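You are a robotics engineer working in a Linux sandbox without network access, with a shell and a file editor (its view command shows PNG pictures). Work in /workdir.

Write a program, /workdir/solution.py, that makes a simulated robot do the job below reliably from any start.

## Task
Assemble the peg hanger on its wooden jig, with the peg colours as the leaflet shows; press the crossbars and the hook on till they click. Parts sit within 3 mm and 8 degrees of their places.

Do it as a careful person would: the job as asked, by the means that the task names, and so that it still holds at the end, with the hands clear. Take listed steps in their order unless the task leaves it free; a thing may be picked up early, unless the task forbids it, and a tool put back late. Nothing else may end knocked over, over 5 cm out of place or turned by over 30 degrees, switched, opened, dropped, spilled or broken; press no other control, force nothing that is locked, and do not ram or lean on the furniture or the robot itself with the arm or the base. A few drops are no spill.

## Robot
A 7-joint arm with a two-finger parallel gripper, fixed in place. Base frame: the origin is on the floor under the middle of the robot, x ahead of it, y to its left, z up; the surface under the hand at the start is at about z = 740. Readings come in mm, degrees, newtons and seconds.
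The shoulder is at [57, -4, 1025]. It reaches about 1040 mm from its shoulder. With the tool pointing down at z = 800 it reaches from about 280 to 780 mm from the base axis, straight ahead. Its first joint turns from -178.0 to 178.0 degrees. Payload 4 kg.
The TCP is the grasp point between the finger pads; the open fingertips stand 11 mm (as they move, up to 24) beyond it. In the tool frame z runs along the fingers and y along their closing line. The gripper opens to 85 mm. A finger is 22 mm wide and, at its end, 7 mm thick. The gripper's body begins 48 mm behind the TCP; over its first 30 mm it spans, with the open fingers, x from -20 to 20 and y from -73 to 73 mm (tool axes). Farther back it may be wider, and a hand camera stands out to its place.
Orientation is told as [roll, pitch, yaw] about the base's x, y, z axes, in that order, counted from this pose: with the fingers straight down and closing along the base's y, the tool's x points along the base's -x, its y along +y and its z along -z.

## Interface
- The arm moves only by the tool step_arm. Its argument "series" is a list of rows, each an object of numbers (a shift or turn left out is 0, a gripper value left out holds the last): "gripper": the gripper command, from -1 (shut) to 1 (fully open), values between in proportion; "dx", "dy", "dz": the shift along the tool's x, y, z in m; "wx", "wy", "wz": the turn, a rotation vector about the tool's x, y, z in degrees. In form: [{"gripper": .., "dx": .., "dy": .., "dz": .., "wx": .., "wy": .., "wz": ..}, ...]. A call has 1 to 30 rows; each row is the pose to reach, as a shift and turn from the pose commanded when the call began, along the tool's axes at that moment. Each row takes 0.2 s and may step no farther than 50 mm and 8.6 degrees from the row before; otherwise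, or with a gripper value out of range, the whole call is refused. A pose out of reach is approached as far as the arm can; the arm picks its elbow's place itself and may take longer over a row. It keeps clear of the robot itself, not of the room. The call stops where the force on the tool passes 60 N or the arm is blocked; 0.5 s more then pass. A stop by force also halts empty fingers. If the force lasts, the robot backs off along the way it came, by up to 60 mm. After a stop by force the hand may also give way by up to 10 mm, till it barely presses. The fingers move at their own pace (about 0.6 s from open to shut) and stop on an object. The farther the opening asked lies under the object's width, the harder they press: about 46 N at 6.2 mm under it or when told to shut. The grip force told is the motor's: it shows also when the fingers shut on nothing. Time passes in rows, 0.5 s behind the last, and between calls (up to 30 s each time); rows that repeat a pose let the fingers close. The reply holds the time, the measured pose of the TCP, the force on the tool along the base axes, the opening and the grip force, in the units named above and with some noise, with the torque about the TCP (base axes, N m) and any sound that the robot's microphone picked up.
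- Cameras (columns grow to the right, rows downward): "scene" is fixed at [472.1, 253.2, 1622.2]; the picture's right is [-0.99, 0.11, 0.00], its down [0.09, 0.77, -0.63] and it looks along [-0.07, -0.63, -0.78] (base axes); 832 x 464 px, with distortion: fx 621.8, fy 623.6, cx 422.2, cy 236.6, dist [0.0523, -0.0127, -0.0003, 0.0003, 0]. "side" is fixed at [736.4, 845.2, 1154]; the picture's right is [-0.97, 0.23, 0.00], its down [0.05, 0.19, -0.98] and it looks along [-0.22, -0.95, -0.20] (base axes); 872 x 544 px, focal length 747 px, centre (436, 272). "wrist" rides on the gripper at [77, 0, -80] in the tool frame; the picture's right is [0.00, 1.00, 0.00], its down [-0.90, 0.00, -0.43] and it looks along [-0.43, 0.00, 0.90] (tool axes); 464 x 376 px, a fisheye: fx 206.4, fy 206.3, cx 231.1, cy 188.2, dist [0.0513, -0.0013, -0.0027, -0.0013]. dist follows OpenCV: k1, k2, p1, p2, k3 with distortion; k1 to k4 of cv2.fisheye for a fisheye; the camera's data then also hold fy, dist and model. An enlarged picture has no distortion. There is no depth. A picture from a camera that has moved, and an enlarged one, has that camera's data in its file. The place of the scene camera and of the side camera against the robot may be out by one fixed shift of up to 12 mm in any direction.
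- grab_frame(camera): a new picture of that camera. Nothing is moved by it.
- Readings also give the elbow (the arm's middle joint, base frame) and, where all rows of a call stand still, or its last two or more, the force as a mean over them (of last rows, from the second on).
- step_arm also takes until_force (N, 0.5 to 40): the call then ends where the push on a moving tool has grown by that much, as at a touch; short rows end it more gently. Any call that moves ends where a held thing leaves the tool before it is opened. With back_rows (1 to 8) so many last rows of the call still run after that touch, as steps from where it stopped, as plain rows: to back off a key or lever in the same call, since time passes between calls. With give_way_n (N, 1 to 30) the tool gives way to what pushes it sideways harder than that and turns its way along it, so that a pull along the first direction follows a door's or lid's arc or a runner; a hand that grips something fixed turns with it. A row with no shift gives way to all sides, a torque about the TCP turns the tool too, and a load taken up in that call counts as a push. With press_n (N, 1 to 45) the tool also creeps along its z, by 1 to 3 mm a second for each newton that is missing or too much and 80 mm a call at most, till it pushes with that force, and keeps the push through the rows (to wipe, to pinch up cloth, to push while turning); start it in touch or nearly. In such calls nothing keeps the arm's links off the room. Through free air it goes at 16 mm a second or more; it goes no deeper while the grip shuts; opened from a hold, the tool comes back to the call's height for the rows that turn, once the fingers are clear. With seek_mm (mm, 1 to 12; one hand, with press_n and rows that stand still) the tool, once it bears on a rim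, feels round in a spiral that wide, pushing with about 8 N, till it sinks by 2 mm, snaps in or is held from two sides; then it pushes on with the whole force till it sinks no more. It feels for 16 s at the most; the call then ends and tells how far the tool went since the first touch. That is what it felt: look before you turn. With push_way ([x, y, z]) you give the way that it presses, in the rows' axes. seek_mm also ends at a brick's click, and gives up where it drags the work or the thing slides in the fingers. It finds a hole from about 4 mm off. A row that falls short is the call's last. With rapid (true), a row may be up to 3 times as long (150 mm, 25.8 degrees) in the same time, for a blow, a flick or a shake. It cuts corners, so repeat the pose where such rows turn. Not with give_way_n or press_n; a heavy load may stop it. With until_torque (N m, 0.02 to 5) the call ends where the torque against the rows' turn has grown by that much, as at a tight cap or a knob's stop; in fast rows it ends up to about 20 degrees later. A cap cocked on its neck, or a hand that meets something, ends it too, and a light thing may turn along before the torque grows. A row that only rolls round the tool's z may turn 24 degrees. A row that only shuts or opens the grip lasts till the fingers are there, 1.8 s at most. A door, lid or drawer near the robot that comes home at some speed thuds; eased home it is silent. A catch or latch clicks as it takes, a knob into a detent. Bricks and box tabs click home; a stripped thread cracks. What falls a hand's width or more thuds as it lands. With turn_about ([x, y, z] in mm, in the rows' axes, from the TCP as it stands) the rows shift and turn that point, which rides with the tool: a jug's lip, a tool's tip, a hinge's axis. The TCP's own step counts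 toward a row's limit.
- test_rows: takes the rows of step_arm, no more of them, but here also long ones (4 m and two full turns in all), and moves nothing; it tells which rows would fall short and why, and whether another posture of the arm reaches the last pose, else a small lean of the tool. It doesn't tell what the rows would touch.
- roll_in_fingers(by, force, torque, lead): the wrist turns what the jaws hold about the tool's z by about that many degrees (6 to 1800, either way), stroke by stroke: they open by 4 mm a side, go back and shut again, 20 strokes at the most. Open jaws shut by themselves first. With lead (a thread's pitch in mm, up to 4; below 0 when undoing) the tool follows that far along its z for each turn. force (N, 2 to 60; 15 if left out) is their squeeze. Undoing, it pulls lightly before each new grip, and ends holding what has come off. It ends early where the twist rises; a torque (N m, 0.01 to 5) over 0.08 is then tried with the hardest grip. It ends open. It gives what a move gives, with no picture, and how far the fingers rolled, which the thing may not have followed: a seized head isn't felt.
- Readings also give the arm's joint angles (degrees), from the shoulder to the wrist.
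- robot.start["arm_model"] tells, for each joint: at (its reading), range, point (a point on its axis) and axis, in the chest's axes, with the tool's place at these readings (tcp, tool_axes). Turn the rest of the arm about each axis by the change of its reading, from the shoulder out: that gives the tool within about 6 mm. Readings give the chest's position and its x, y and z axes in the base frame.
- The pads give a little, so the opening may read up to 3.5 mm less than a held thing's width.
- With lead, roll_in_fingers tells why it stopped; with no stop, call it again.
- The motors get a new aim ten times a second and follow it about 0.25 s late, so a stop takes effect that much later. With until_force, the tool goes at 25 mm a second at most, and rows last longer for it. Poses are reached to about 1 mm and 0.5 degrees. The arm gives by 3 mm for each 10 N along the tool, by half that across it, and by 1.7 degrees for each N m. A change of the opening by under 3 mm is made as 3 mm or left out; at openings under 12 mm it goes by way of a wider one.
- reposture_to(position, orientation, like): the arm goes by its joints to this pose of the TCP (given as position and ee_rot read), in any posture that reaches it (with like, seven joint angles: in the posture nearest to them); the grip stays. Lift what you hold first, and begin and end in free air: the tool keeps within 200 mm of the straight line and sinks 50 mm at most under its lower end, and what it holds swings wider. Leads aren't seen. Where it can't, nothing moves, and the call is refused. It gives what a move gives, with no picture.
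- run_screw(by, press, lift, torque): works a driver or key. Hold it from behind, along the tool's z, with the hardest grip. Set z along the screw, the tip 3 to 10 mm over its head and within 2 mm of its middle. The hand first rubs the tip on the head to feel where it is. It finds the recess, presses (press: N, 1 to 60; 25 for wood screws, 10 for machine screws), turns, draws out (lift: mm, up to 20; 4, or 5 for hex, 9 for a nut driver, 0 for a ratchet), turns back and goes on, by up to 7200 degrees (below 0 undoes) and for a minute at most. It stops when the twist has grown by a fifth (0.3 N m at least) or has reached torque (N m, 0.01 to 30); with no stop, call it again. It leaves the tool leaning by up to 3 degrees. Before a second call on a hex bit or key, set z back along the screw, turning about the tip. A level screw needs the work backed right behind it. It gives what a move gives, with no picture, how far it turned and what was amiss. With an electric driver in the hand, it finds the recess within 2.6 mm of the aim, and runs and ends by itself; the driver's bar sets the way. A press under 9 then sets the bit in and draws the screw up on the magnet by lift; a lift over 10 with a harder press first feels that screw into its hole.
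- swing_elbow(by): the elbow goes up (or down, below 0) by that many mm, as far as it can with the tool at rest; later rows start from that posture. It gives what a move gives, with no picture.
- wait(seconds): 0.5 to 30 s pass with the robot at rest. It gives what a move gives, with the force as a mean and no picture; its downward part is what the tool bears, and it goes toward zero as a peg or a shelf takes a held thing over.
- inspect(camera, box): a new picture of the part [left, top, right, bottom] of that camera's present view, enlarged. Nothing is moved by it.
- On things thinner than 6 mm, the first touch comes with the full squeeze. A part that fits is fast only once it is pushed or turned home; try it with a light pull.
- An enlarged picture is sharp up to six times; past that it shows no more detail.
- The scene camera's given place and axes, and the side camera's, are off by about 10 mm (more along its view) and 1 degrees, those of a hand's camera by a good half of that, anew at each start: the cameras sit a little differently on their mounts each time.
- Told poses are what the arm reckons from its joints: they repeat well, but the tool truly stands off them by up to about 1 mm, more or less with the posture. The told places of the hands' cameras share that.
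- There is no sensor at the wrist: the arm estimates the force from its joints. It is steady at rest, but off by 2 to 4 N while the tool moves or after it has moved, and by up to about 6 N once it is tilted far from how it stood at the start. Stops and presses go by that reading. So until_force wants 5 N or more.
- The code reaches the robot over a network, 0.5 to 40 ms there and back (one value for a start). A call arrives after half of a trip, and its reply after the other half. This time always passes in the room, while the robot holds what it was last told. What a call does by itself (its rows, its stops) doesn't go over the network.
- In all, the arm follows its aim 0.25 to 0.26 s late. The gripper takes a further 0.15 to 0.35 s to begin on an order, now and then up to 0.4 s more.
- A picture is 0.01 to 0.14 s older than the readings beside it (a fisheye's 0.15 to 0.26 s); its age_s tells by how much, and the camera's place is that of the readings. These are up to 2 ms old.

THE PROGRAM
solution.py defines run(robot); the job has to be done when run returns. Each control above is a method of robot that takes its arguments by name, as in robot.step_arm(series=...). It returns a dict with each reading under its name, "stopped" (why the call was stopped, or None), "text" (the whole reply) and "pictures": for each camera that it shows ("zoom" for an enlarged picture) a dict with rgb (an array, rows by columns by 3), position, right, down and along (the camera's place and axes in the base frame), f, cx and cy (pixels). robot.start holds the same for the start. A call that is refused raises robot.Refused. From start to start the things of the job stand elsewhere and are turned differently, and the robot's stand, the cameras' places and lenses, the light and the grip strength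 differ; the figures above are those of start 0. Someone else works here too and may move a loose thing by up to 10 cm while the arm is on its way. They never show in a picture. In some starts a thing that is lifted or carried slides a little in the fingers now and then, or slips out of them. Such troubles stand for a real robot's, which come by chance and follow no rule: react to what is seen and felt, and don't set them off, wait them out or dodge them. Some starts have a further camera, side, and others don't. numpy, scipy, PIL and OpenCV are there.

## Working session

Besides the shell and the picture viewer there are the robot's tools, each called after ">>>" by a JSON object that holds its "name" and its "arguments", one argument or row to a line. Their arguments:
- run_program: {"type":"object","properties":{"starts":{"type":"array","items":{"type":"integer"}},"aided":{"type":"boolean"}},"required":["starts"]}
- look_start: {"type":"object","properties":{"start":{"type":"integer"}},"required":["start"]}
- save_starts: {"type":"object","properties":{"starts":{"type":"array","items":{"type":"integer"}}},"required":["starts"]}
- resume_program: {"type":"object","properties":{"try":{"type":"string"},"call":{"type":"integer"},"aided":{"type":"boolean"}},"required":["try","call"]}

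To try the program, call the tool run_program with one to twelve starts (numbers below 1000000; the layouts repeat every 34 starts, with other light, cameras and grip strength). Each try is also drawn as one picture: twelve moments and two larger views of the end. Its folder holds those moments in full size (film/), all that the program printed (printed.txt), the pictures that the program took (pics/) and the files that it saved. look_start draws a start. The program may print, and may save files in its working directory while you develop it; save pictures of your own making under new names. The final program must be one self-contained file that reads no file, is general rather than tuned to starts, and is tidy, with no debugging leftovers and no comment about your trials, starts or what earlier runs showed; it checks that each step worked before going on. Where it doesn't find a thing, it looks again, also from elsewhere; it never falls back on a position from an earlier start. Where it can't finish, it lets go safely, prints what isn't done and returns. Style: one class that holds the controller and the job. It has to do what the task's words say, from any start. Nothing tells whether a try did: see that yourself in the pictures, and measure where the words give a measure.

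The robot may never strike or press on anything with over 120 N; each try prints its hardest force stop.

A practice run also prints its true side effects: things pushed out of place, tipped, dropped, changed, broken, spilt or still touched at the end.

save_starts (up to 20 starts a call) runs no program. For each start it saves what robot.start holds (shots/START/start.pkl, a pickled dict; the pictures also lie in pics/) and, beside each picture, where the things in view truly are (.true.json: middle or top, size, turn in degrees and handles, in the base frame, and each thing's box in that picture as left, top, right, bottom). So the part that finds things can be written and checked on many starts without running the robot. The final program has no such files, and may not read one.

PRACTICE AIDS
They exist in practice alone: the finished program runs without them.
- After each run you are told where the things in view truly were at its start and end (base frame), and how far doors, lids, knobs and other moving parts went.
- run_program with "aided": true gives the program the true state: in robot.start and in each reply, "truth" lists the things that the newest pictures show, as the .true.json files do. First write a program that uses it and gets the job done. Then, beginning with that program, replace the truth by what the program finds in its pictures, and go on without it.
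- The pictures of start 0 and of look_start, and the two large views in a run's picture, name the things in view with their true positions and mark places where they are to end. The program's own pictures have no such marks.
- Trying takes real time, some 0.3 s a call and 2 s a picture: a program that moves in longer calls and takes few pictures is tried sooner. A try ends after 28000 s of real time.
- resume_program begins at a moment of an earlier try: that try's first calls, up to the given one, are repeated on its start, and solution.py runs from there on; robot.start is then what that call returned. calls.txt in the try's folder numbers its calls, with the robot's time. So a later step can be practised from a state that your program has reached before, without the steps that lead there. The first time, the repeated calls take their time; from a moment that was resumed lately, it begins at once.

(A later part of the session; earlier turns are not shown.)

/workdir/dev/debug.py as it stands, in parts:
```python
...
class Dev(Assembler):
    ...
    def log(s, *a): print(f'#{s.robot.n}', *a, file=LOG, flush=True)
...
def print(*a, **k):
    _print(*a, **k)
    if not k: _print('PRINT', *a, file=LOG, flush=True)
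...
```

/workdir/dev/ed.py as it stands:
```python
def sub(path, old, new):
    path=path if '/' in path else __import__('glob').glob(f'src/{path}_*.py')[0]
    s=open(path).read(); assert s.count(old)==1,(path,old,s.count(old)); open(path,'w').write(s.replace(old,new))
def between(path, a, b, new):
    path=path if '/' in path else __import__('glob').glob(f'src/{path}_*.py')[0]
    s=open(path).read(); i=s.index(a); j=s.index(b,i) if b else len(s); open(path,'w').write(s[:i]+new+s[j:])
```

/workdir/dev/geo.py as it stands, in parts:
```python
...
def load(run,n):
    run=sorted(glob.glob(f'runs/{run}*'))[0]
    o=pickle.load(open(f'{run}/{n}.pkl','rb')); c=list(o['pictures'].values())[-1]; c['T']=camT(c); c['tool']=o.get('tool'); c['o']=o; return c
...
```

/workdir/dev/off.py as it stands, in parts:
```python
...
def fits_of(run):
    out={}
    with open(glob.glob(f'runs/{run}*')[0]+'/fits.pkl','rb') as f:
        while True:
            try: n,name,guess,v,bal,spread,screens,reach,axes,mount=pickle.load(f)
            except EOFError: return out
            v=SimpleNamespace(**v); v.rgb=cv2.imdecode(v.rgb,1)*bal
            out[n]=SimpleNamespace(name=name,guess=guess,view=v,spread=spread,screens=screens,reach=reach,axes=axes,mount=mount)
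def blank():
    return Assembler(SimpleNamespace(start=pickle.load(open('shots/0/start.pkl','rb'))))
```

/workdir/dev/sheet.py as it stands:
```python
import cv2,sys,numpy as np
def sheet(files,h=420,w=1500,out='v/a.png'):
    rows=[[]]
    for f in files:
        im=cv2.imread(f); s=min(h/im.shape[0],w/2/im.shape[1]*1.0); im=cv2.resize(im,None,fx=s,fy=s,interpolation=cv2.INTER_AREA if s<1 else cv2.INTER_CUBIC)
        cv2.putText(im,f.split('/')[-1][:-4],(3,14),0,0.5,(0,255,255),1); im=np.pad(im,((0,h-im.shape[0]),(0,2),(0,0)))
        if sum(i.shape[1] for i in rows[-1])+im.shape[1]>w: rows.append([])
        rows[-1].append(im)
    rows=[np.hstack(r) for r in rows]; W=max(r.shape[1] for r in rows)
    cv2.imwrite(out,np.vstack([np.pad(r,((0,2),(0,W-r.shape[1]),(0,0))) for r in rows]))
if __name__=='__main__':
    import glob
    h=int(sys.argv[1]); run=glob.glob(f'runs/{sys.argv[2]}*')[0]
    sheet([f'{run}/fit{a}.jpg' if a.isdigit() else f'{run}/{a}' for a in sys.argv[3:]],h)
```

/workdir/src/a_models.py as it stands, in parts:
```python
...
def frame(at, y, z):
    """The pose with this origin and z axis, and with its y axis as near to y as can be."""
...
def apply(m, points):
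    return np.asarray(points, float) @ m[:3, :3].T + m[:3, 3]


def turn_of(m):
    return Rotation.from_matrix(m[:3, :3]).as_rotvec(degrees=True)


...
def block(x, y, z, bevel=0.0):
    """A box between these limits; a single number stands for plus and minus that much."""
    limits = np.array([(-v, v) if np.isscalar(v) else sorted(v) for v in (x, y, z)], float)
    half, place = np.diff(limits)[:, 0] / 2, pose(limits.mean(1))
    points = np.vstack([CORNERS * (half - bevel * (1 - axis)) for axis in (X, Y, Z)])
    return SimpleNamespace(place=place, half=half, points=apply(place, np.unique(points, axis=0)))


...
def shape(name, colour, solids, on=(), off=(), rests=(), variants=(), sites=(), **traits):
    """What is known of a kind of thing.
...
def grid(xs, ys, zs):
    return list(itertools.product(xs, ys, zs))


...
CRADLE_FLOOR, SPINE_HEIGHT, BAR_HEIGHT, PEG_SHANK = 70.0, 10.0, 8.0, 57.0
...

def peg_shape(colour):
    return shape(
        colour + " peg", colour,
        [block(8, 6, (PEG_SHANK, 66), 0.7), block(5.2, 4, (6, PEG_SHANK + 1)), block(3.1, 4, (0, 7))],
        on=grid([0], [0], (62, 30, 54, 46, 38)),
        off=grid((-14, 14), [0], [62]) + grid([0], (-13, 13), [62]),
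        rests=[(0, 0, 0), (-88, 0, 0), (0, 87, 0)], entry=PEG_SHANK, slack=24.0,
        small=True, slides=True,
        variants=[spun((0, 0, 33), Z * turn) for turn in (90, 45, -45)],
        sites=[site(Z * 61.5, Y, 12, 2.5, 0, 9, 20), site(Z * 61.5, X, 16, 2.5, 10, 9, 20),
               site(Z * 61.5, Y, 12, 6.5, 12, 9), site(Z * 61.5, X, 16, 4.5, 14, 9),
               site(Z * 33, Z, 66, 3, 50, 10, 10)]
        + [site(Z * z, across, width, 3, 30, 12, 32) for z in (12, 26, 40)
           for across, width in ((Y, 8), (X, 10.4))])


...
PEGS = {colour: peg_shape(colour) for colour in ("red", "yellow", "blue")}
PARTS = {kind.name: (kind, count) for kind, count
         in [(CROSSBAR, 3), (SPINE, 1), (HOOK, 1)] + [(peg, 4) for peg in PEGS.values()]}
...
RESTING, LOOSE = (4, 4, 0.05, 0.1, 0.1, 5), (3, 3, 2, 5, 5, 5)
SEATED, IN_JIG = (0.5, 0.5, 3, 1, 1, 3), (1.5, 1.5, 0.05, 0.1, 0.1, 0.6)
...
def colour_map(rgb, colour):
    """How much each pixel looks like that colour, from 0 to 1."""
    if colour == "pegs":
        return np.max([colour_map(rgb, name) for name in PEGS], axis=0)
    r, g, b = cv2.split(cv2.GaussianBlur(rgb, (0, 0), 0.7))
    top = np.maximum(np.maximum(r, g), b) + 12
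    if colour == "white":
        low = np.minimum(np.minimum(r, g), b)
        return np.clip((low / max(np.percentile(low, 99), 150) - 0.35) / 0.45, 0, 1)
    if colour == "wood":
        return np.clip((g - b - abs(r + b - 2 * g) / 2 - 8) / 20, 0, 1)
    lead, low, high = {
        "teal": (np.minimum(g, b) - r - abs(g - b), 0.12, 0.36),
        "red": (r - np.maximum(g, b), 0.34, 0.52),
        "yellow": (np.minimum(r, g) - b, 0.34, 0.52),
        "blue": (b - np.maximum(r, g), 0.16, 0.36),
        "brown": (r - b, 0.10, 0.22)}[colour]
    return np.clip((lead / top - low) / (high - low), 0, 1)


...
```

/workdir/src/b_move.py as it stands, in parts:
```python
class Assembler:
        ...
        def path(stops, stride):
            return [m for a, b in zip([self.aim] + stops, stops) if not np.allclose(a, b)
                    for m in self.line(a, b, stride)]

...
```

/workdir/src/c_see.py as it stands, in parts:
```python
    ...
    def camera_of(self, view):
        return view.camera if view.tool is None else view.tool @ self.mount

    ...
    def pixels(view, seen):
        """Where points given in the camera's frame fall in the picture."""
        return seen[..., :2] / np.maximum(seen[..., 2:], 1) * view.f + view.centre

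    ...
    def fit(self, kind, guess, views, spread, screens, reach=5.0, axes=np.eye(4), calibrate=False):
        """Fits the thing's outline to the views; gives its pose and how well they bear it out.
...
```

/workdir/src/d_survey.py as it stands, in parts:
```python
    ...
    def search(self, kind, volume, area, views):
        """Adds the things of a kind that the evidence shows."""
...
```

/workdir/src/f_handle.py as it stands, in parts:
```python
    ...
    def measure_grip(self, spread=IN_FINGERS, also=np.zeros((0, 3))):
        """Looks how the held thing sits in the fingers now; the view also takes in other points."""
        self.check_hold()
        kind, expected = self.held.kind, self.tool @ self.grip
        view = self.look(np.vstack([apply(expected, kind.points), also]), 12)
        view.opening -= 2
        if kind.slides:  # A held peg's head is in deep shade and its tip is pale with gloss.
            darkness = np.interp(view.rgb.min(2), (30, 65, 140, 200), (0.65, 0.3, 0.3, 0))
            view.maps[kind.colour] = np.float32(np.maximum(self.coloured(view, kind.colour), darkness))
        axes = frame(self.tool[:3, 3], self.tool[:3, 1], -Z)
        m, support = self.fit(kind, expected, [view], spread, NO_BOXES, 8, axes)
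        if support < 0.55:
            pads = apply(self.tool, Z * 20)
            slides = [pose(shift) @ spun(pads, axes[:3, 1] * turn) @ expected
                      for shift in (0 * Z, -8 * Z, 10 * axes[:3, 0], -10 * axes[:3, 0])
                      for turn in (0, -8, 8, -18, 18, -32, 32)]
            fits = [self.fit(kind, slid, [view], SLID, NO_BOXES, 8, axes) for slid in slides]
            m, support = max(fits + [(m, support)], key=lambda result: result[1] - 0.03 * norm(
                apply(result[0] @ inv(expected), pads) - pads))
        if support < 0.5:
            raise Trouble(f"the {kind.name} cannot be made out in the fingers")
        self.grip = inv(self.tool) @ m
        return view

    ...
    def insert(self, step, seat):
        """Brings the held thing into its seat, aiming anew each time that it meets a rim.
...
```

```bash
cd /workdir; k=$(grep -n "INSERT red" runs/023_start36/log.txt | head -1 | cut -d: -f1); sed -n "$((k-4)),$((k+16))p" runs/023_start36/log.txt | sed 's/stopped in row.*/STOP/' | cut -c1-125; grep -n -B12 -A2 "PRINT the hook is not" runs/023_start36/log.txt | cut -c1-170;  grep -B3 "PRINT the spine is not" runs/023_start55/log.txt | cut -c1-170
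```

```text
#128  step3  [-264.9 49.3 149.4] psi 0 lean 0 err [-0.1 -0 0.3] 0.3 F [2 0 -1] op 21.6  
#129  step18 uf [-264.7 49.2 89.1] psi 0 lean 0 err [0.2 -0.1 0] 0.3 F [1 -1 2] op 21.6  
#130  step3 g0 [-264.8 49.1 89.3] psi 0 lean 0 err [0.1 -0.2 0.2] 0.3 F [1 -1 2] op 12.0  
#131  step7  [-265.1 49.2 129] psi 0 lean 0 err [-0.3 -0.1 -0.1] 0.3 F [0 0 0] op 12.0  
#131 INSERT red peg
#132  step15  [75.4 -49.6 187.3] psi 0 lean 0 err [0.3 0.4 0] 0.2 F [0 0 -2] op 12.0  
#133  fit60 red peg v1 sup 0.90 [-0.2 0.4 84.4][-0.3 179.2 -0.1] d [0.2 0.2 1.1] [0.1 -0.8 0.2]
#134  step3  [75.7 -50.3 181.8] psi 0 lean 1 err [-0.3 0 0.4] 0.2 F [0 0 -2] op 12.0  
#135  step17 uf [75.7 -50.2 173.3] psi 0 lean 1 err [-0.2 0.1 12.9] 0.2 F [-1 0 0] op 12.0 STOP
#136  step3  [75.8 -50.7 178.6] psi 1 lean 1 err [0.2 -0.4 0.3] 0.4 F [1 -1 0] op 12.0  
#137  fit61 red peg v1 sup 0.78 [-7.3 0.2 85][-0.5 172.8 0.2] d [-3.8 -0 -0] [0.1 -7.2 0.1]
#137  fit62 crossbar v1 sup 0.97 [75.2 -0.2 80][-0 0 90.1] d [0.2 -0.2 0] [-0 0 0.1]
#138  step4  [79.1 -33.3 177.2] psi 1 lean 8 err [0.5 0.2 -0.1] 0.2 F [1 1 0] op 12.0  
#139  step8 uf [78.1 -33.9 172.7] psi 1 lean 8 err [-0.5 -0.3 1.9] 0.2 F [1 2 3] op 12.0  
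#140  step22 uf [78.3 -33.5 172.6] psi 1 lean 8 err [-0.3 0 54.3] 0.3 F [2 0 0] op 12.0 STOP
#141  step8  [78.6 -33.5 189.7] psi 0 lean 8 err [-0.1 0.1 0.4] 0.6 F [0 1 -1] op 12.0  
#142  step6  [78.4 -50.2 189.5] psi 0 lean 8 err [0.1 0.2 0.2] 0.5 F [-1 -1 0] op 12.0  
#143  fit63 red peg v1 sup 0.97 [11.4 2 85.2][0.8 -172 2.1] d [3.1 0.7 0.2] [-1.4 7.6 0.2]
#144  step4  [74.5 -50.3 182.6] psi 0 lean 1 err [0 -0.4 -0.3] 0.3 F [1 -1 -1] op 12.0  
#145  step16 uf [74.3 -50.5 173.2] psi 0 lean 1 err [-0.1 -0.7 11.3] 0.2 F [2 0 -1] op 12.0 STOP
#146  step3  [75 -49.5 177.9] psi 0 lean 2 err [0.3 0.3 -0.3] 0.4 F [2 0 -2] op 12.0  
471-#409   in at [0.4 -0.1 3.6][-0.2 -0.1 -0.1]
472-#410  step3  [-1.1 -0.1 143.3] psi 2 lean 5 err [0 0 3] 0.1 F [-1 0 5] op 6.5  
473-#411  step3  [-1.1 -0.1 143.3] psi 2 lean 5 err [0 0 6] 0.1 F [-1 1 10] op 6.5  
474-#412  step3  [-1.2 -0.2 143.3] psi 2 lean 5 err [-0.1 -0.1 9] 0.1 F [-2 2 14] op 6.5  
475-#413  step3  [-1.2 -0.3 143.3] psi 2 lean 5 err [-0.1 -0.2 12] 0.2 F [-3 3 18] op 6.5  
476-#414  step3  [-1.2 -0.5 143.2] psi 2 lean 5 err [-0.1 -0.4 14.9] 0.2 F [-4 5 23] op 6.5  
477-#415  step3  [-1.2 -0.7 143.2] psi 2 lean 5 err [-0.1 -0.6 17.9] 0.3 F [-5 6 27] op 6.5  
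478-#416  step3  [-1.4 -0.8 143] psi 2 lean 5 err [-0.3 -0.7 20.7] 0.4 F [-6 7 31] op 6.5  
479-#417  step3  [-1.5 -0.7 143] psi 2 lean 5 err [-0.1 0.1 1.5] 0.0 F [-1 0 4] op 6.5  
480-#418  step3 g14 [-1.3 -1.1 141.4] psi 2 lean 5 err [0.1 -0.3 -0.1] 0.0 F [1 -2 2] op 14.8  
481-#419  step7  [-8.6 -0.7 210.8] psi 2 lean 5 err [-0.7 -0.6 -0.3] 0.0 F [3 -2 -2] op 14.8  
482-#420  fit193 hook v1 sup 0.36 [1 0.7 94.2][0.8 0.1 -3.3] d [0.2 0.6 6.2] [0.8 0.1 -3.3]
483:PRINT the hook is not where it should be
484-#421  step8  [-8.9 -0.4 270.6] psi 2 lean 5 err [-0.3 0.3 -0.2] 0.0 F [1 -1 0] op 14.8  
485-#421 REVIEW
#50 PICK spine [326.5 -78.1 -0][0 -0 80.6] site [25 0 5] w 16 side 1 tilt 20 0 0 cost 16 -> [0 0 70][0 0 0]
#51  step8 g26 [334.5 -28.3 93.8] psi 81 lean 20 err [-0.2 0.1 -0.2] 0.2 F [1 1 0] op 26.9  
#52  fit18 spine v1 sup 0.00 [326.5 -78.1 -0][0 -0 80.6] d [0 0 0] [0 0 -0]
PRINT the spine is not where it should be
```

```bash
cd /workdir; cat > dev/t_held.py <<'EOF'
exec(open('dev/off.py').read())
import re
def held_fits(runs):
    out=[]
    for run in runs:
        F=fits_of(run); log=open(glob.glob(f'runs/{run}*')[0]+'/log.txt').read().split('\n')
        for k,l in enumerate(log):
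            if 'INSERT' in l and 'peg' in l:
                ns=[int(m[1]) for x in log[k+1:k+10] if (m:=re.search(r'fit(\d+) \w+ peg v1',x))]
                if len(ns)==2 and all(n in F for n in ns): out.append((run[1:3]+'_'+run.split('start')[1],ns,F[ns[0]],F[ns[1]]))
    return out
if __name__=='__main__':
    H=held_fits(['019_start0','021_start36','021_start42','023_start36','023_start38','023_start42','023_start55','023_start61'])
    pickle.dump(H,open('/tmp/held.pkl','wb')); print(len(H))
EOF
python dev/t_held.py; cat > /tmp/t.py <<'EOF'
exec(open('dev/off.py').read())
H=pickle.load(open('/tmp/held.pkl','rb'))
def faint(rgb,c):
    r,g,b=cv2.split(cv2.GaussianBlur(np.float32(rgb),(0,0),0.7)); top=np.maximum(np.maximum(r,g),b)+12
    lead={'red':r-np.maximum(g,b)-1.5*abs(g-b),'yellow':g-b-1.3*abs(r-g),'blue':b-np.maximum(r,g)}[c]
    return np.clip((lead/top-0.04)/0.16,0,1)
ims=[]; seen=set()
for name,ns,a,b in H:
    c=b.name.split()[0]
    if (name,c) in seen or len(ims)>=14: continue
    seen.add((name,c)); v=b.view; j=blank(); j.mount=b.mount
    sp=j.pixels(v,apply(inv(j.camera_of(v))@b.guess,PEGS[c].points)); lo=np.maximum(sp.min(0)-25,0).astype(int); hi=(sp.max(0)+25).astype(int)
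    crop=lambda im: cv2.resize(im[lo[1]:hi[1],lo[0]:hi[0]],(106,280))
    ims.append(np.vstack([crop(v.rgb[:,:,::-1].clip(0,255).astype(np.uint8)),crop(np.dstack([faint(v.rgb,c)*255]*3).astype(np.uint8))]))
cv2.imwrite('v/a.png',np.hstack(ims))
EOF
python /tmp/t.py
```

```text
59
```

View /workdir/v/a.png

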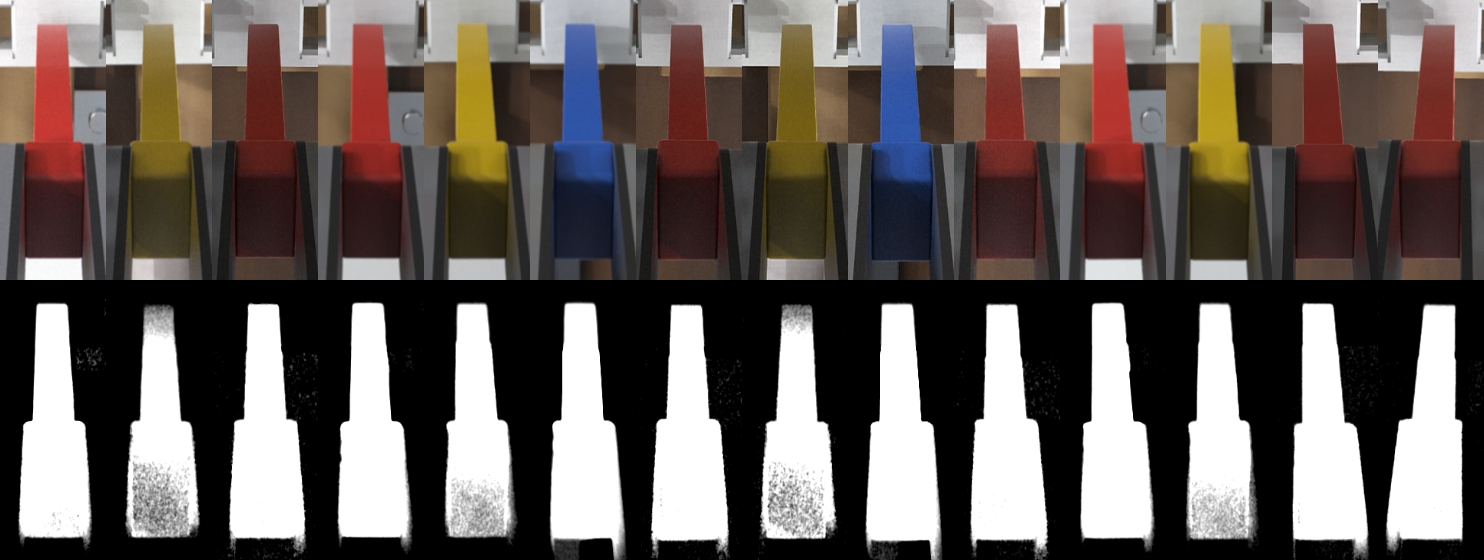

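```bash
cd /workdir; cat > /tmp/e.py <<'EOF'
exec(open('dev/ed.py').read())
sub('a','''        "red": (r - np.maximum(g, b), 0.34, 0.52),
        "yellow": (np.minimum(r, g) - b, 0.34, 0.52),
        "blue": (b - np.maximum(r, g), 0.16, 0.36),
''','''        "red": (r - np.maximum(g, b) - 1.5 * abs(g - b), 0.08, 0.26),
        "yellow": (g - b - 1.3 * abs(r - g), 0.04, 0.18),
        "blue": (b - np.maximum(r, g), 0.08, 0.26),
''')
sub('a','''def peg_shape(colour):
    return shape(
        colour + " peg", colour,
        [block(8, 6, (PEG_SHANK, 66), 0.7), block(5.2, 4, (6, PEG_SHANK + 1)), block(3.1, 4, (0, 7))],
''','''def peg_shape(colour):
    shank = block(5.2, 4, (0, PEG_SHANK + 1))
    shank.points = np.array(grid((-5.2, 5.2), (-4, 4), (6, PEG_SHANK + 1))
                            + grid((-3.1, 3.1), (-4, 4), [0]))
    return shape(
        colour + " peg", colour, [block(8, 6, (PEG_SHANK, 66), 0.7), shank],
''')
between('f','        if kind.slides:  # A held','        axes = frame(','')
EOF
python /tmp/e.py; cat > /tmp/t.py <<'EOF'
exec(open('dev/off.py').read())
H=pickle.load(open('/tmp/held.pkl','rb')); j=blank(); last=''
for name,ns,f,b in H:
    j.mount=f.mount; k=PARTS[f.name][0]; out=[]
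    for spread,reach in (((0.7,.5,2,.7,1.5,.7),4),):
        f.view.maps={}
        m,s=j.fit(k,f.guess,[f.view],spread,f.screens,reach,f.axes)
        dl=inv(f.axes)@m@inv(f.guess)@f.axes; c=apply(inv(f.axes)@f.guess,Z*61)
        dd=apply(dl,c)-c; out.append(f'{s:.2f}({dd[0]:.1f},{dd[2]:.1f},p{turn_of(dl)[1]:.1f})')
    if name!=last: print('\n'+name,end=' '); last=name
    print(f.name[0]+('*' if f.view.opening>12.5 else '')+'|'.join(out),end=' ')
EOF
python /tmp/t.py
```

```text
19_0 r0.97(0.3,-0.4,p-0.3) r0.97(0.2,0.3,p-0.1) r0.97(0.8,1.6,p-0.5) r0.97(0.1,0.0,p-0.3) y0.91(-0.0,0.3,p-0.1) y0.97(0.3,-0.5,p-0.3) y0.97(0.1,-0.3,p-0.1) 
21_36 r0.97(0.2,-0.1,p-0.1) r0.97(-0.1,-0.2,p-0.2) r0.97(0.4,-0.6,p-0.3) 
21_42 r0.97(0.4,-0.1,p-0.4) r0.97(-0.0,0.6,p-0.1) r0.97(0.4,-0.2,p-0.4) r0.97(-0.2,0.3,p-0.1) y0.96(0.7,-0.1,p-0.4) y0.97(0.4,-0.7,p-0.5) y0.97(0.6,-0.6,p-0.5) y0.97(0.5,-0.4,p-0.4) b0.97(0.8,-0.3,p-0.6) b0.97(0.1,0.0,p-0.2) b0.97(0.7,-0.7,p-0.8) b0.97(0.3,-0.4,p-0.4) 
23_36 r0.97(0.4,1.3,p-0.9) r0.97(0.1,0.2,p-0.1) r0.97(0.4,-0.6,p-0.4) r0.97(0.1,-0.6,p-0.1) y0.97(0.1,0.4,p0.1) y0.97(0.3,-0.4,p-0.3) y0.97(0.2,-0.5,p-0.1) y0.94(0.1,0.0,p-0.0) b0.97(0.6,-0.0,p-0.2) b0.97(0.1,-0.1,p-0.0) b0.97(0.5,-0.2,p-0.3) b0.97(0.0,-0.1,p-0.0) 
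23_38 r0.97(0.1,-0.1,p-0.2) r0.97(-0.1,0.0,p0.2) r*0.74(0.2,-0.0,p-0.0) r*0.76(0.0,-0.4,p0.1) r0.97(0.0,-0.6,p-0.2) r0.78(0.4,-0.0,p-0.2) 
23_42 r0.97(0.4,-0.2,p-0.4) r0.96(-0.2,0.9,p0.1) r0.96(0.4,-0.5,p-0.5) r0.97(-0.1,0.2,p-0.1) y0.97(0.7,-0.4,p-0.8) y0.94(0.3,-0.1,p-0.2) y0.97(0.7,-0.4,p-0.5) y0.97(0.7,-0.5,p-0.4) 
23_55 r0.97(0.3,-0.2,p-0.4) r0.97(-0.2,0.1,p-0.1) r*0.67(0.1,-0.3,p-0.1) r0.85(0.3,-0.1,p-0.3) r0.71(0.5,-0.6,p-0.3) 
23_61 r0.97(0.2,-0.3,p-0.3) r0.97(0.3,0.4,p-0.0) r*0.59(0.1,-0.3,p-0.2) r0.97(0.3,-0.3,p-0.3) r0.97(0.0,-0.0,p-0.3) r0.91(-0.0,0.0,p-0.1) 
```

```bash
cd /workdir; cat > /tmp/t.py <<'EOF'
exec(open('dev/off.py').read())
j=blank()
for run in ['021_start42','023_start36','023_start42','023_start61','023_start44']:
    F=fits_of(run); A=[];B=[]
    for n,f in F.items():
        if 'peg' not in f.name or tuple(f.spread) not in (SEATED,RESTING): continue
        j.mount=f.mount; k=PARTS[f.name][0]; m,s=j.fit(k,f.guess,[f.view],f.spread,f.screens,f.reach,f.axes)
        d=apply(m,Z*62)-apply(f.guess,Z*62)
        (A if tuple(f.spread)==SEATED else B).append(f'{f.name[0]}{s:.2f}({d[0]:.1f},{d[1]:.1f},{d[2]:.1f})' if tuple(f.spread)==SEATED else f'{f.name[0]}{s:.2f}')
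    print(run,*A,'\n   ',*B)
EOF
python /tmp/t.py; python dev/t_one.py 023_start42 1.5 122; cp v/a.png v/b.png; python dev/sheet.py 400 023_start44 50 58; python - <<'EOF'
import cv2,numpy as np
a=cv2.imread('/workdir/v/a.png'); b=cv2.imread('/workdir/v/b.png'); b=cv2.resize(b,(b.shape[1]*a.shape[0]//b.shape[0],a.shape[0])); cv2.imwrite('/workdir/v/a.png',np.hstack([a,b]))
EOF
```

```text
021_start42 r0.98(-0.4,-0.1,0.9) r0.67(0.4,-0.1,1.1) r0.98(-0.1,-0.6,1.6) r0.98(0.2,-0.2,-0.4) y0.98(-0.1,-0.1,1.6) y0.75(0.1,-0.7,0.4) y0.98(0.2,-0.5,1.0) y0.69(-0.4,-0.3,0.0) b0.85(-0.2,-0.3,0.9) b0.67(0.1,0.4,-1.1) b0.98(-0.1,-0.2,1.7) b0.94(0.6,0.3,0.7) 
    r0.73 r0.85 r0.78 r0.73 y0.75 y0.83 y0.84 y0.76 b0.71 b0.78 b0.71 b0.74
023_start36 r0.70(0.2,-0.2,1.0) r0.70(0.5,-0.2,0.3) r0.98(-0.0,0.2,1.0) r0.98(-0.0,-0.3,-0.5) y0.86(0.1,0.1,1.6) y0.78(-0.1,-0.1,0.8) y0.98(0.3,0.0,0.6) y0.98(0.3,-0.0,0.3) b0.89(-0.2,0.1,1.1) b0.68(0.7,0.7,0.4) b0.98(-0.2,-0.2,1.8) b0.98(0.4,0.2,1.1) 
    r0.82 r0.76 r0.76 r0.73 y0.80 y0.81 y0.82 y0.79 b0.71 b0.72 b0.76 b0.74
023_start42 r0.96(-0.0,-0.4,0.1) r0.70(0.3,-0.2,0.9) r0.98(-0.2,-0.3,1.7) r0.96(0.4,0.5,0.8) y0.98(-0.1,-0.1,1.4) y0.95(0.3,0.0,2.0) y0.98(-0.3,-0.2,2.2) 
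    r0.72 r0.80 r0.81 r0.73 y0.73 y0.79 y0.79 y0.77
023_start61 r0.63(0.1,-0.4,-0.2) r0.70(0.3,0.5,-0.1) r0.98(0.1,-0.6,0.3) 
    r0.49 r0.91 r0.87 r0.88 r0.96 r0.98
023_start44 r0.67(0.4,-0.4,1.2) 
    r0.86 r0.82
122 yellow peg 0.98 [ -0.27 -69.14  33.23] [  -0.41    0.07 -179.92] (464, 464, 3) 1566
```

View /workdir/v/a.png

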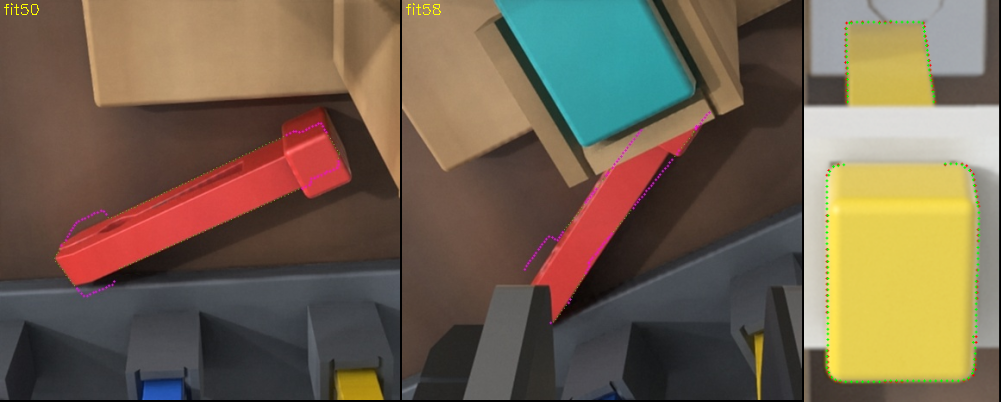

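```bash
cd /workdir; sed -n 455,470p runs/023_start36/log.txt | cut -c1-150; grep -A3 "fit18 spine" runs/023_start55/log.txt | head -0; grep -B12 "PRINT the spine cannot" runs/023_start61/log.txt | cut -c1-150
```

```text
#394  step8 uf [2 -0.2 144.6] psi 1 lean 5 err [-0 -0.3 -0.1] 0.3 F [1 0 0] op 6.5  
#395  step10 uf [1.9 -0.2 143.1] psi 1 lean 5 err [-0.1 -0.2 9.4] 0.3 F [1 0 0] op 6.5 stopped in row 7: the force on the tool chang ["stopped in row 
#396  step9  [1.8 0.3 163] psi 1 lean 6 err [-0.2 0.3 -0.2] 0.3 F [1 -2 -3] op 6.5  
#397  step3  [2.8 0.5 162.9] psi 1 lean 6 err [0.6 0.5 -0.3] 0.3 F [1 -2 -2] op 6.5  
#398  fit161 hook v1 sup 0.64 [1.9 -0 49.3][-1.7 179.4 -0] d [0 -0 1.1] [-0 -0.9 0.4]
#399  fit162 spine v1 sup 0.90 [-0.2 -0.3 70][-0 0 -0] d [-0.2 -0.3 0] [-0 0 -0]
#400  step3  [2.4 -0.1 152.1] psi 1 lean 6 err [0.1 0.2 -0.2] 0.1 F [0 -2 -1] op 6.5  
#401  step8 uf [2 -0.4 145.8] psi 1 lean 6 err [-0.3 -0.1 0] 0.1 F [1 -1 0] op 6.5  
#402  step10 uf [2.4 -0.7 142.9] psi 1 lean 6 err [0.1 -0.4 8.1] 0.4 F [1 -1 0] op 6.5 stopped in row 8: the force on the tool chang ["stopped in row 
#403  step10  [2.5 0.1 163.9] psi 1 lean 7 err [0.2 0.4 -0.4] 0.4 F [0 -2 -1] op 6.5  
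#404  step3  [2.5 0.2 163.9] psi 1 lean 7 err [0.1 0.1 -0.4] 0.4 F [0 -2 -1] op 6.5  
#405  fit163 hook v1 sup 0.36 [3.4 -0 47.8][2.2 -178.5 0.2] d [-0.1 -0.1 -1.4] [0.1 1.1 0.3]
#406  fit192 spine v1 sup 0.90 [-0.2 -0.4 70][-0 0 0] d [-0.2 -0.4 -0] [-0 0 0]
#407  step4  [-1.2 0.4 154.9] psi 2 lean 5 err [0.2 0.6 0.2] 0.3 F [0 -1 -1] op 6.5  
#408  step8 uf [-1.1 0.2 147.9] psi 2 lean 5 err [0.3 0.3 -0.3] 0.3 F [1 -1 0] op 6.5  
#409  step10 uf [-1.1 -0.1 143.3] psi 2 lean 5 err [0.3 0.1 6.1] 0.3 F [0 -1 1] op 6.5 stopped in row 9: the force on the tool chang ["stopped in row 
#85   found spine [329.9 -116.1 -0][0 -0 96.4]
#85   found hook [46.1 -77.8 9.5][-71.3 -75.4 69.1]
#85 PICK spine [329.9 -116.1 -0][0 -0 96.4] site [50 0 5] w 16 side 1 tilt 20 0 0 cost 17 -> [0 0 70][0 0 0]
#86  step20 g26 [321.5 -39.3 93.9] psi 97 lean 20 err [0.1 1.9 -0.2] 0.3 F [1 0 0] op 26.5  
#87  fit44 spine v1 sup 0.93 [330.4 -116.4 -0][0 -0 96.4] d [0.5 -0.2 0] [-0 -0 -0]
#88  step3  [322.3 -44.7 84.6] psi 97 lean 20 err [0 0.1 -0.1] 0.3 F [1 1 1] op 26.5  
#89  step17 uf [324.7 -65.4 28.9] psi 97 lean 20 err [0.1 -0.2 0.6] 0.4 F [2 2 2] op 26.5  
#90  step3 g0 [324.6 -65.5 29] psi 97 lean 20 err [0 -0.3 0.7] 0.3 F [2 2 2] op 16.0  
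#91  step7  [324.5 -65.7 68.5] psi 97 lean 20 err [-0.1 -0.4 0.2] 0.3 F [0 1 0] op 16.0  
#91 INSERT spine
#93  step26  [50.7 -0.5 122.2] psi 0 lean 20 err [-0.4 -0.5 -0.8] 0.2 F [1 1 2] op 16.0  
#94  fit45 spine v1 sup 0.01 [51.2 0.5 29.7][0.4 -179.8 0.3] d [-0 0.4 0.5] [-0.1 0.5 0.2]
PRINT the spine cannot be made out in the fingers
```

```bash
cd /workdir; k=$(grep -n "INSERT hook" runs/023_start36/log.txt | head -1 | cut -d: -f1); sed -n "$((k-7)),$((k+5))p" runs/023_start36/log.txt | cut -c1-150;  n=$(sed -n "$k,$((k+4))p" runs/023_start36/log.txt | grep -o "fit[0-9]* hook" | head -1 | tr -dc 0-9); python - <<EOF
import sys; sys.path.insert(0,'dev'); from sheet import sheet
sheet(['runs/023_start36/fit$n.jpg','runs/023_start36/fit161.jpg','runs/023_start61/fit45.jpg','runs/023_start55/fit18.jpg','runs/023_start61/fit15.jpg','runs/023_start61/fit28.jpg'],480)
EOF
sed -n 38,46p runs/023_start61/log.txt | cut -c1-150;
```

```text
#381 PICK hook [252.6 51.9 0][0 0 119.9] site [0 0 24] w 6 side 1 tilt 0 0 0 cost 0 -> [0 0 88][0 0 0]
#383  step27 g22 [252.6 52.3 113.7] psi 120 lean 0 err [-0.1 0.4 0.2] 0.4 F [2 1 -1] op 20.8  
#384  fit158 hook v1 sup 0.96 [252 52.4 0][-0.1 0 119.7] d [-0.6 0.5 0] [-0 -0 -0.2]
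#385  step3  [251.8 52.2 103.7] psi 120 lean 0 err [-0.2 -0.2 0.2] 0.2 F [0 1 0] op 20.8  
#386  step18 uf [252.1 52.3 43.3] psi 120 lean 0 err [0.1 -0.1 -0.2] 0.2 F [0 0 -1] op 20.8  
#387  step3 g0 [252.3 52.3 44] psi 120 lean 0 err [0.3 -0.1 0.5] 0.2 F [0 0 1] op 6.5  
#388  step6  [252.1 52.6 83.5] psi 120 lean 0 err [0 0.2 -0] 0.2 F [0 -1 -2] op 6.5  
#388 INSERT hook
#389  step23  [-0.8 0.5 159.4] psi 0 lean 0 err [-0.5 0.5 0.4] 0.2 F [2 -2 0] op 6.5  
#390  fit159 hook v1 sup 0.56 [-2.3 0.4 48.2][-1.1 174.6 -0.6] d [1.4 0.1 4.4] [-0.4 -5.3 0.7]
#391  fit160 spine v1 sup 0.91 [-0.3 0 70][-0 0 -0] d [-0.3 0 0] [-0 0 -0]
#392  step3  [1.8 -0.1 152.1] psi 1 lean 6 err [-0.2 -0.1 0.9] 0.3 F [1 -1 0] op 6.5  
#393  step3  [2 -0.1 150.9] psi 1 lean 6 err [-0 -0.1 -0.3] 0.3 F [1 0 0] op 6.5  
#34  step10 g85 [-81.1 3 137.9] psi 90 lean 20 err [-0.3 -0.4 -0.1] 0.2 F [1 0 1] op 85.1  
#35 PICK hook [46.7 -75.9 9.5][-70 -77.3 70.8] site [0 -4 10] w 16 side -1 tilt 0 0 -4 cost 82 -> [314.2 40.9 9.5][-92.6 24.8 -22.7]
#36  step20 g21 [35.6 -71.1 104.4] psi -174 lean 4 err [-0.1 -0.5 0.1] 0.3 F [0 2 1] op 20.9  
#37  fit16 hook v1 sup 0.59 [46.9 -76.8 9.5][-70.4 -76.7 70.3] d [0.2 -0.4 0] [-0 0.1 -0.7]
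#38  step3  [35.6 -71.9 94.5] psi -175 lean 4 err [-0.6 0.1 0.2] 0.3 F [0 1 0] op 20.9  
#39  step18 uf [36.5 -76.2 34.1] psi -175 lean 4 err [-0 -0 -0.3] 0.3 F [1 1 3] op 20.9  
#40  step3 g0 [36.8 -77.6 39.9] psi -175 lean 5 err [0.3 -1.4 5.5] 0.6 F [1 2 2] op 0.0 stopped in row 2: the held thing left the too ['stopped in row
#41  step3 g21 [37 -77.8 39.5] psi -175 lean 5 err [0.2 -0.2 -0.4] 0.0 F [1 2 1] op 20.9  
PRINT the fingers have missed the hook[ WARN:0@0.018] global loadsave.cpp:275 findDecoder imread_('runs/023_start61/fit15.jpg'): can't open/read file: check file path/integrity
Traceback (most recent call last):
  File "<stdin>", line 2, in <module>
  File "/workdir/dev/sheet.py", line 5, in sheet
    im=cv2.imread(f); s=min(h/im.shape[0],w/2/im.shape[1]*1.0); im=cv2.resize(im,None,fx=s,fy=s,interpolation=cv2.INTER_AREA if s<1 else cv2.INTER_CUBIC)
                              ^^^^^^^^
AttributeError: 'NoneType' object has no attribute 'shape'
```

View /workdir/v/a.png

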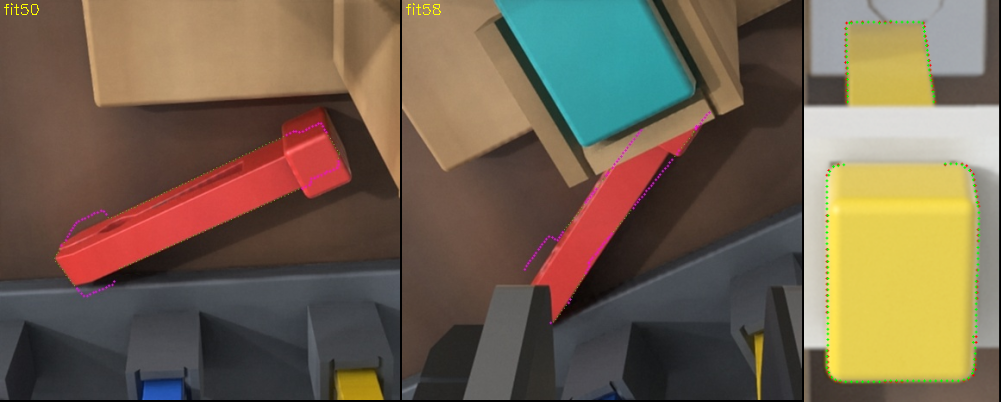

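```bash
cd /workdir; python - <<EOF
import sys; sys.path.insert(0,'dev'); from sheet import sheet
sheet(['runs/023_start36/fit159.jpg','runs/023_start36/fit161.jpg','runs/023_start61/fit45.jpg','runs/023_start55/fit18.jpg','runs/023_start61/fit16.jpg'],480)
EOF
sed -n 76,84p runs/023_start61/log.txt | cut -c1-150;
```

```text
#60   found hook [47.2 -76.3 9.5][-70.1 -77.1 70.7]
#60 PICK hook [47.2 -76.3 9.5][-70.1 -77.1 70.7] site [0 -4 10] w 16 side 1 tilt 0 0 4 cost 82 -> [314.2 40.9 9.5][-92.6 24.8 -22.7]
#61  step20 g21 [36.3 -70.6 105] psi 6 lean 4 err [-0.1 0.3 0.7] 0.3 F [1 1 2] op 20.9  
#62  fit30 hook v1 sup 0.83 [46.9 -76.5 9.5][-70.5 -76.5 70.1] d [-0.4 0.2 -0] [0 -0 -0.8]
#63  step3  [35.8 -72.2 94.5] psi 5 lean 4 err [-0.4 -0.5 0.2] 0.1 F [1 1 1] op 20.9  
#64  step18 uf [36.7 -76.2 34.6] psi 5 lean 4 err [0.2 -0.3 0.2] 0.1 F [0 0 2] op 20.9  
#65  step3 g0 [37.2 -77.7 39.5] psi 5 lean 4 err [0.7 -1.8 5.1] 0.5 F [0 0 6] op 0.0  
#66  step3 g21 [37.1 -77.6 39.5] psi 5 lean 4 err [0.6 -1.7 5.1] 0.5 F [-1 0 1] op 20.9  
PRINT the fingers have missed the hook
```

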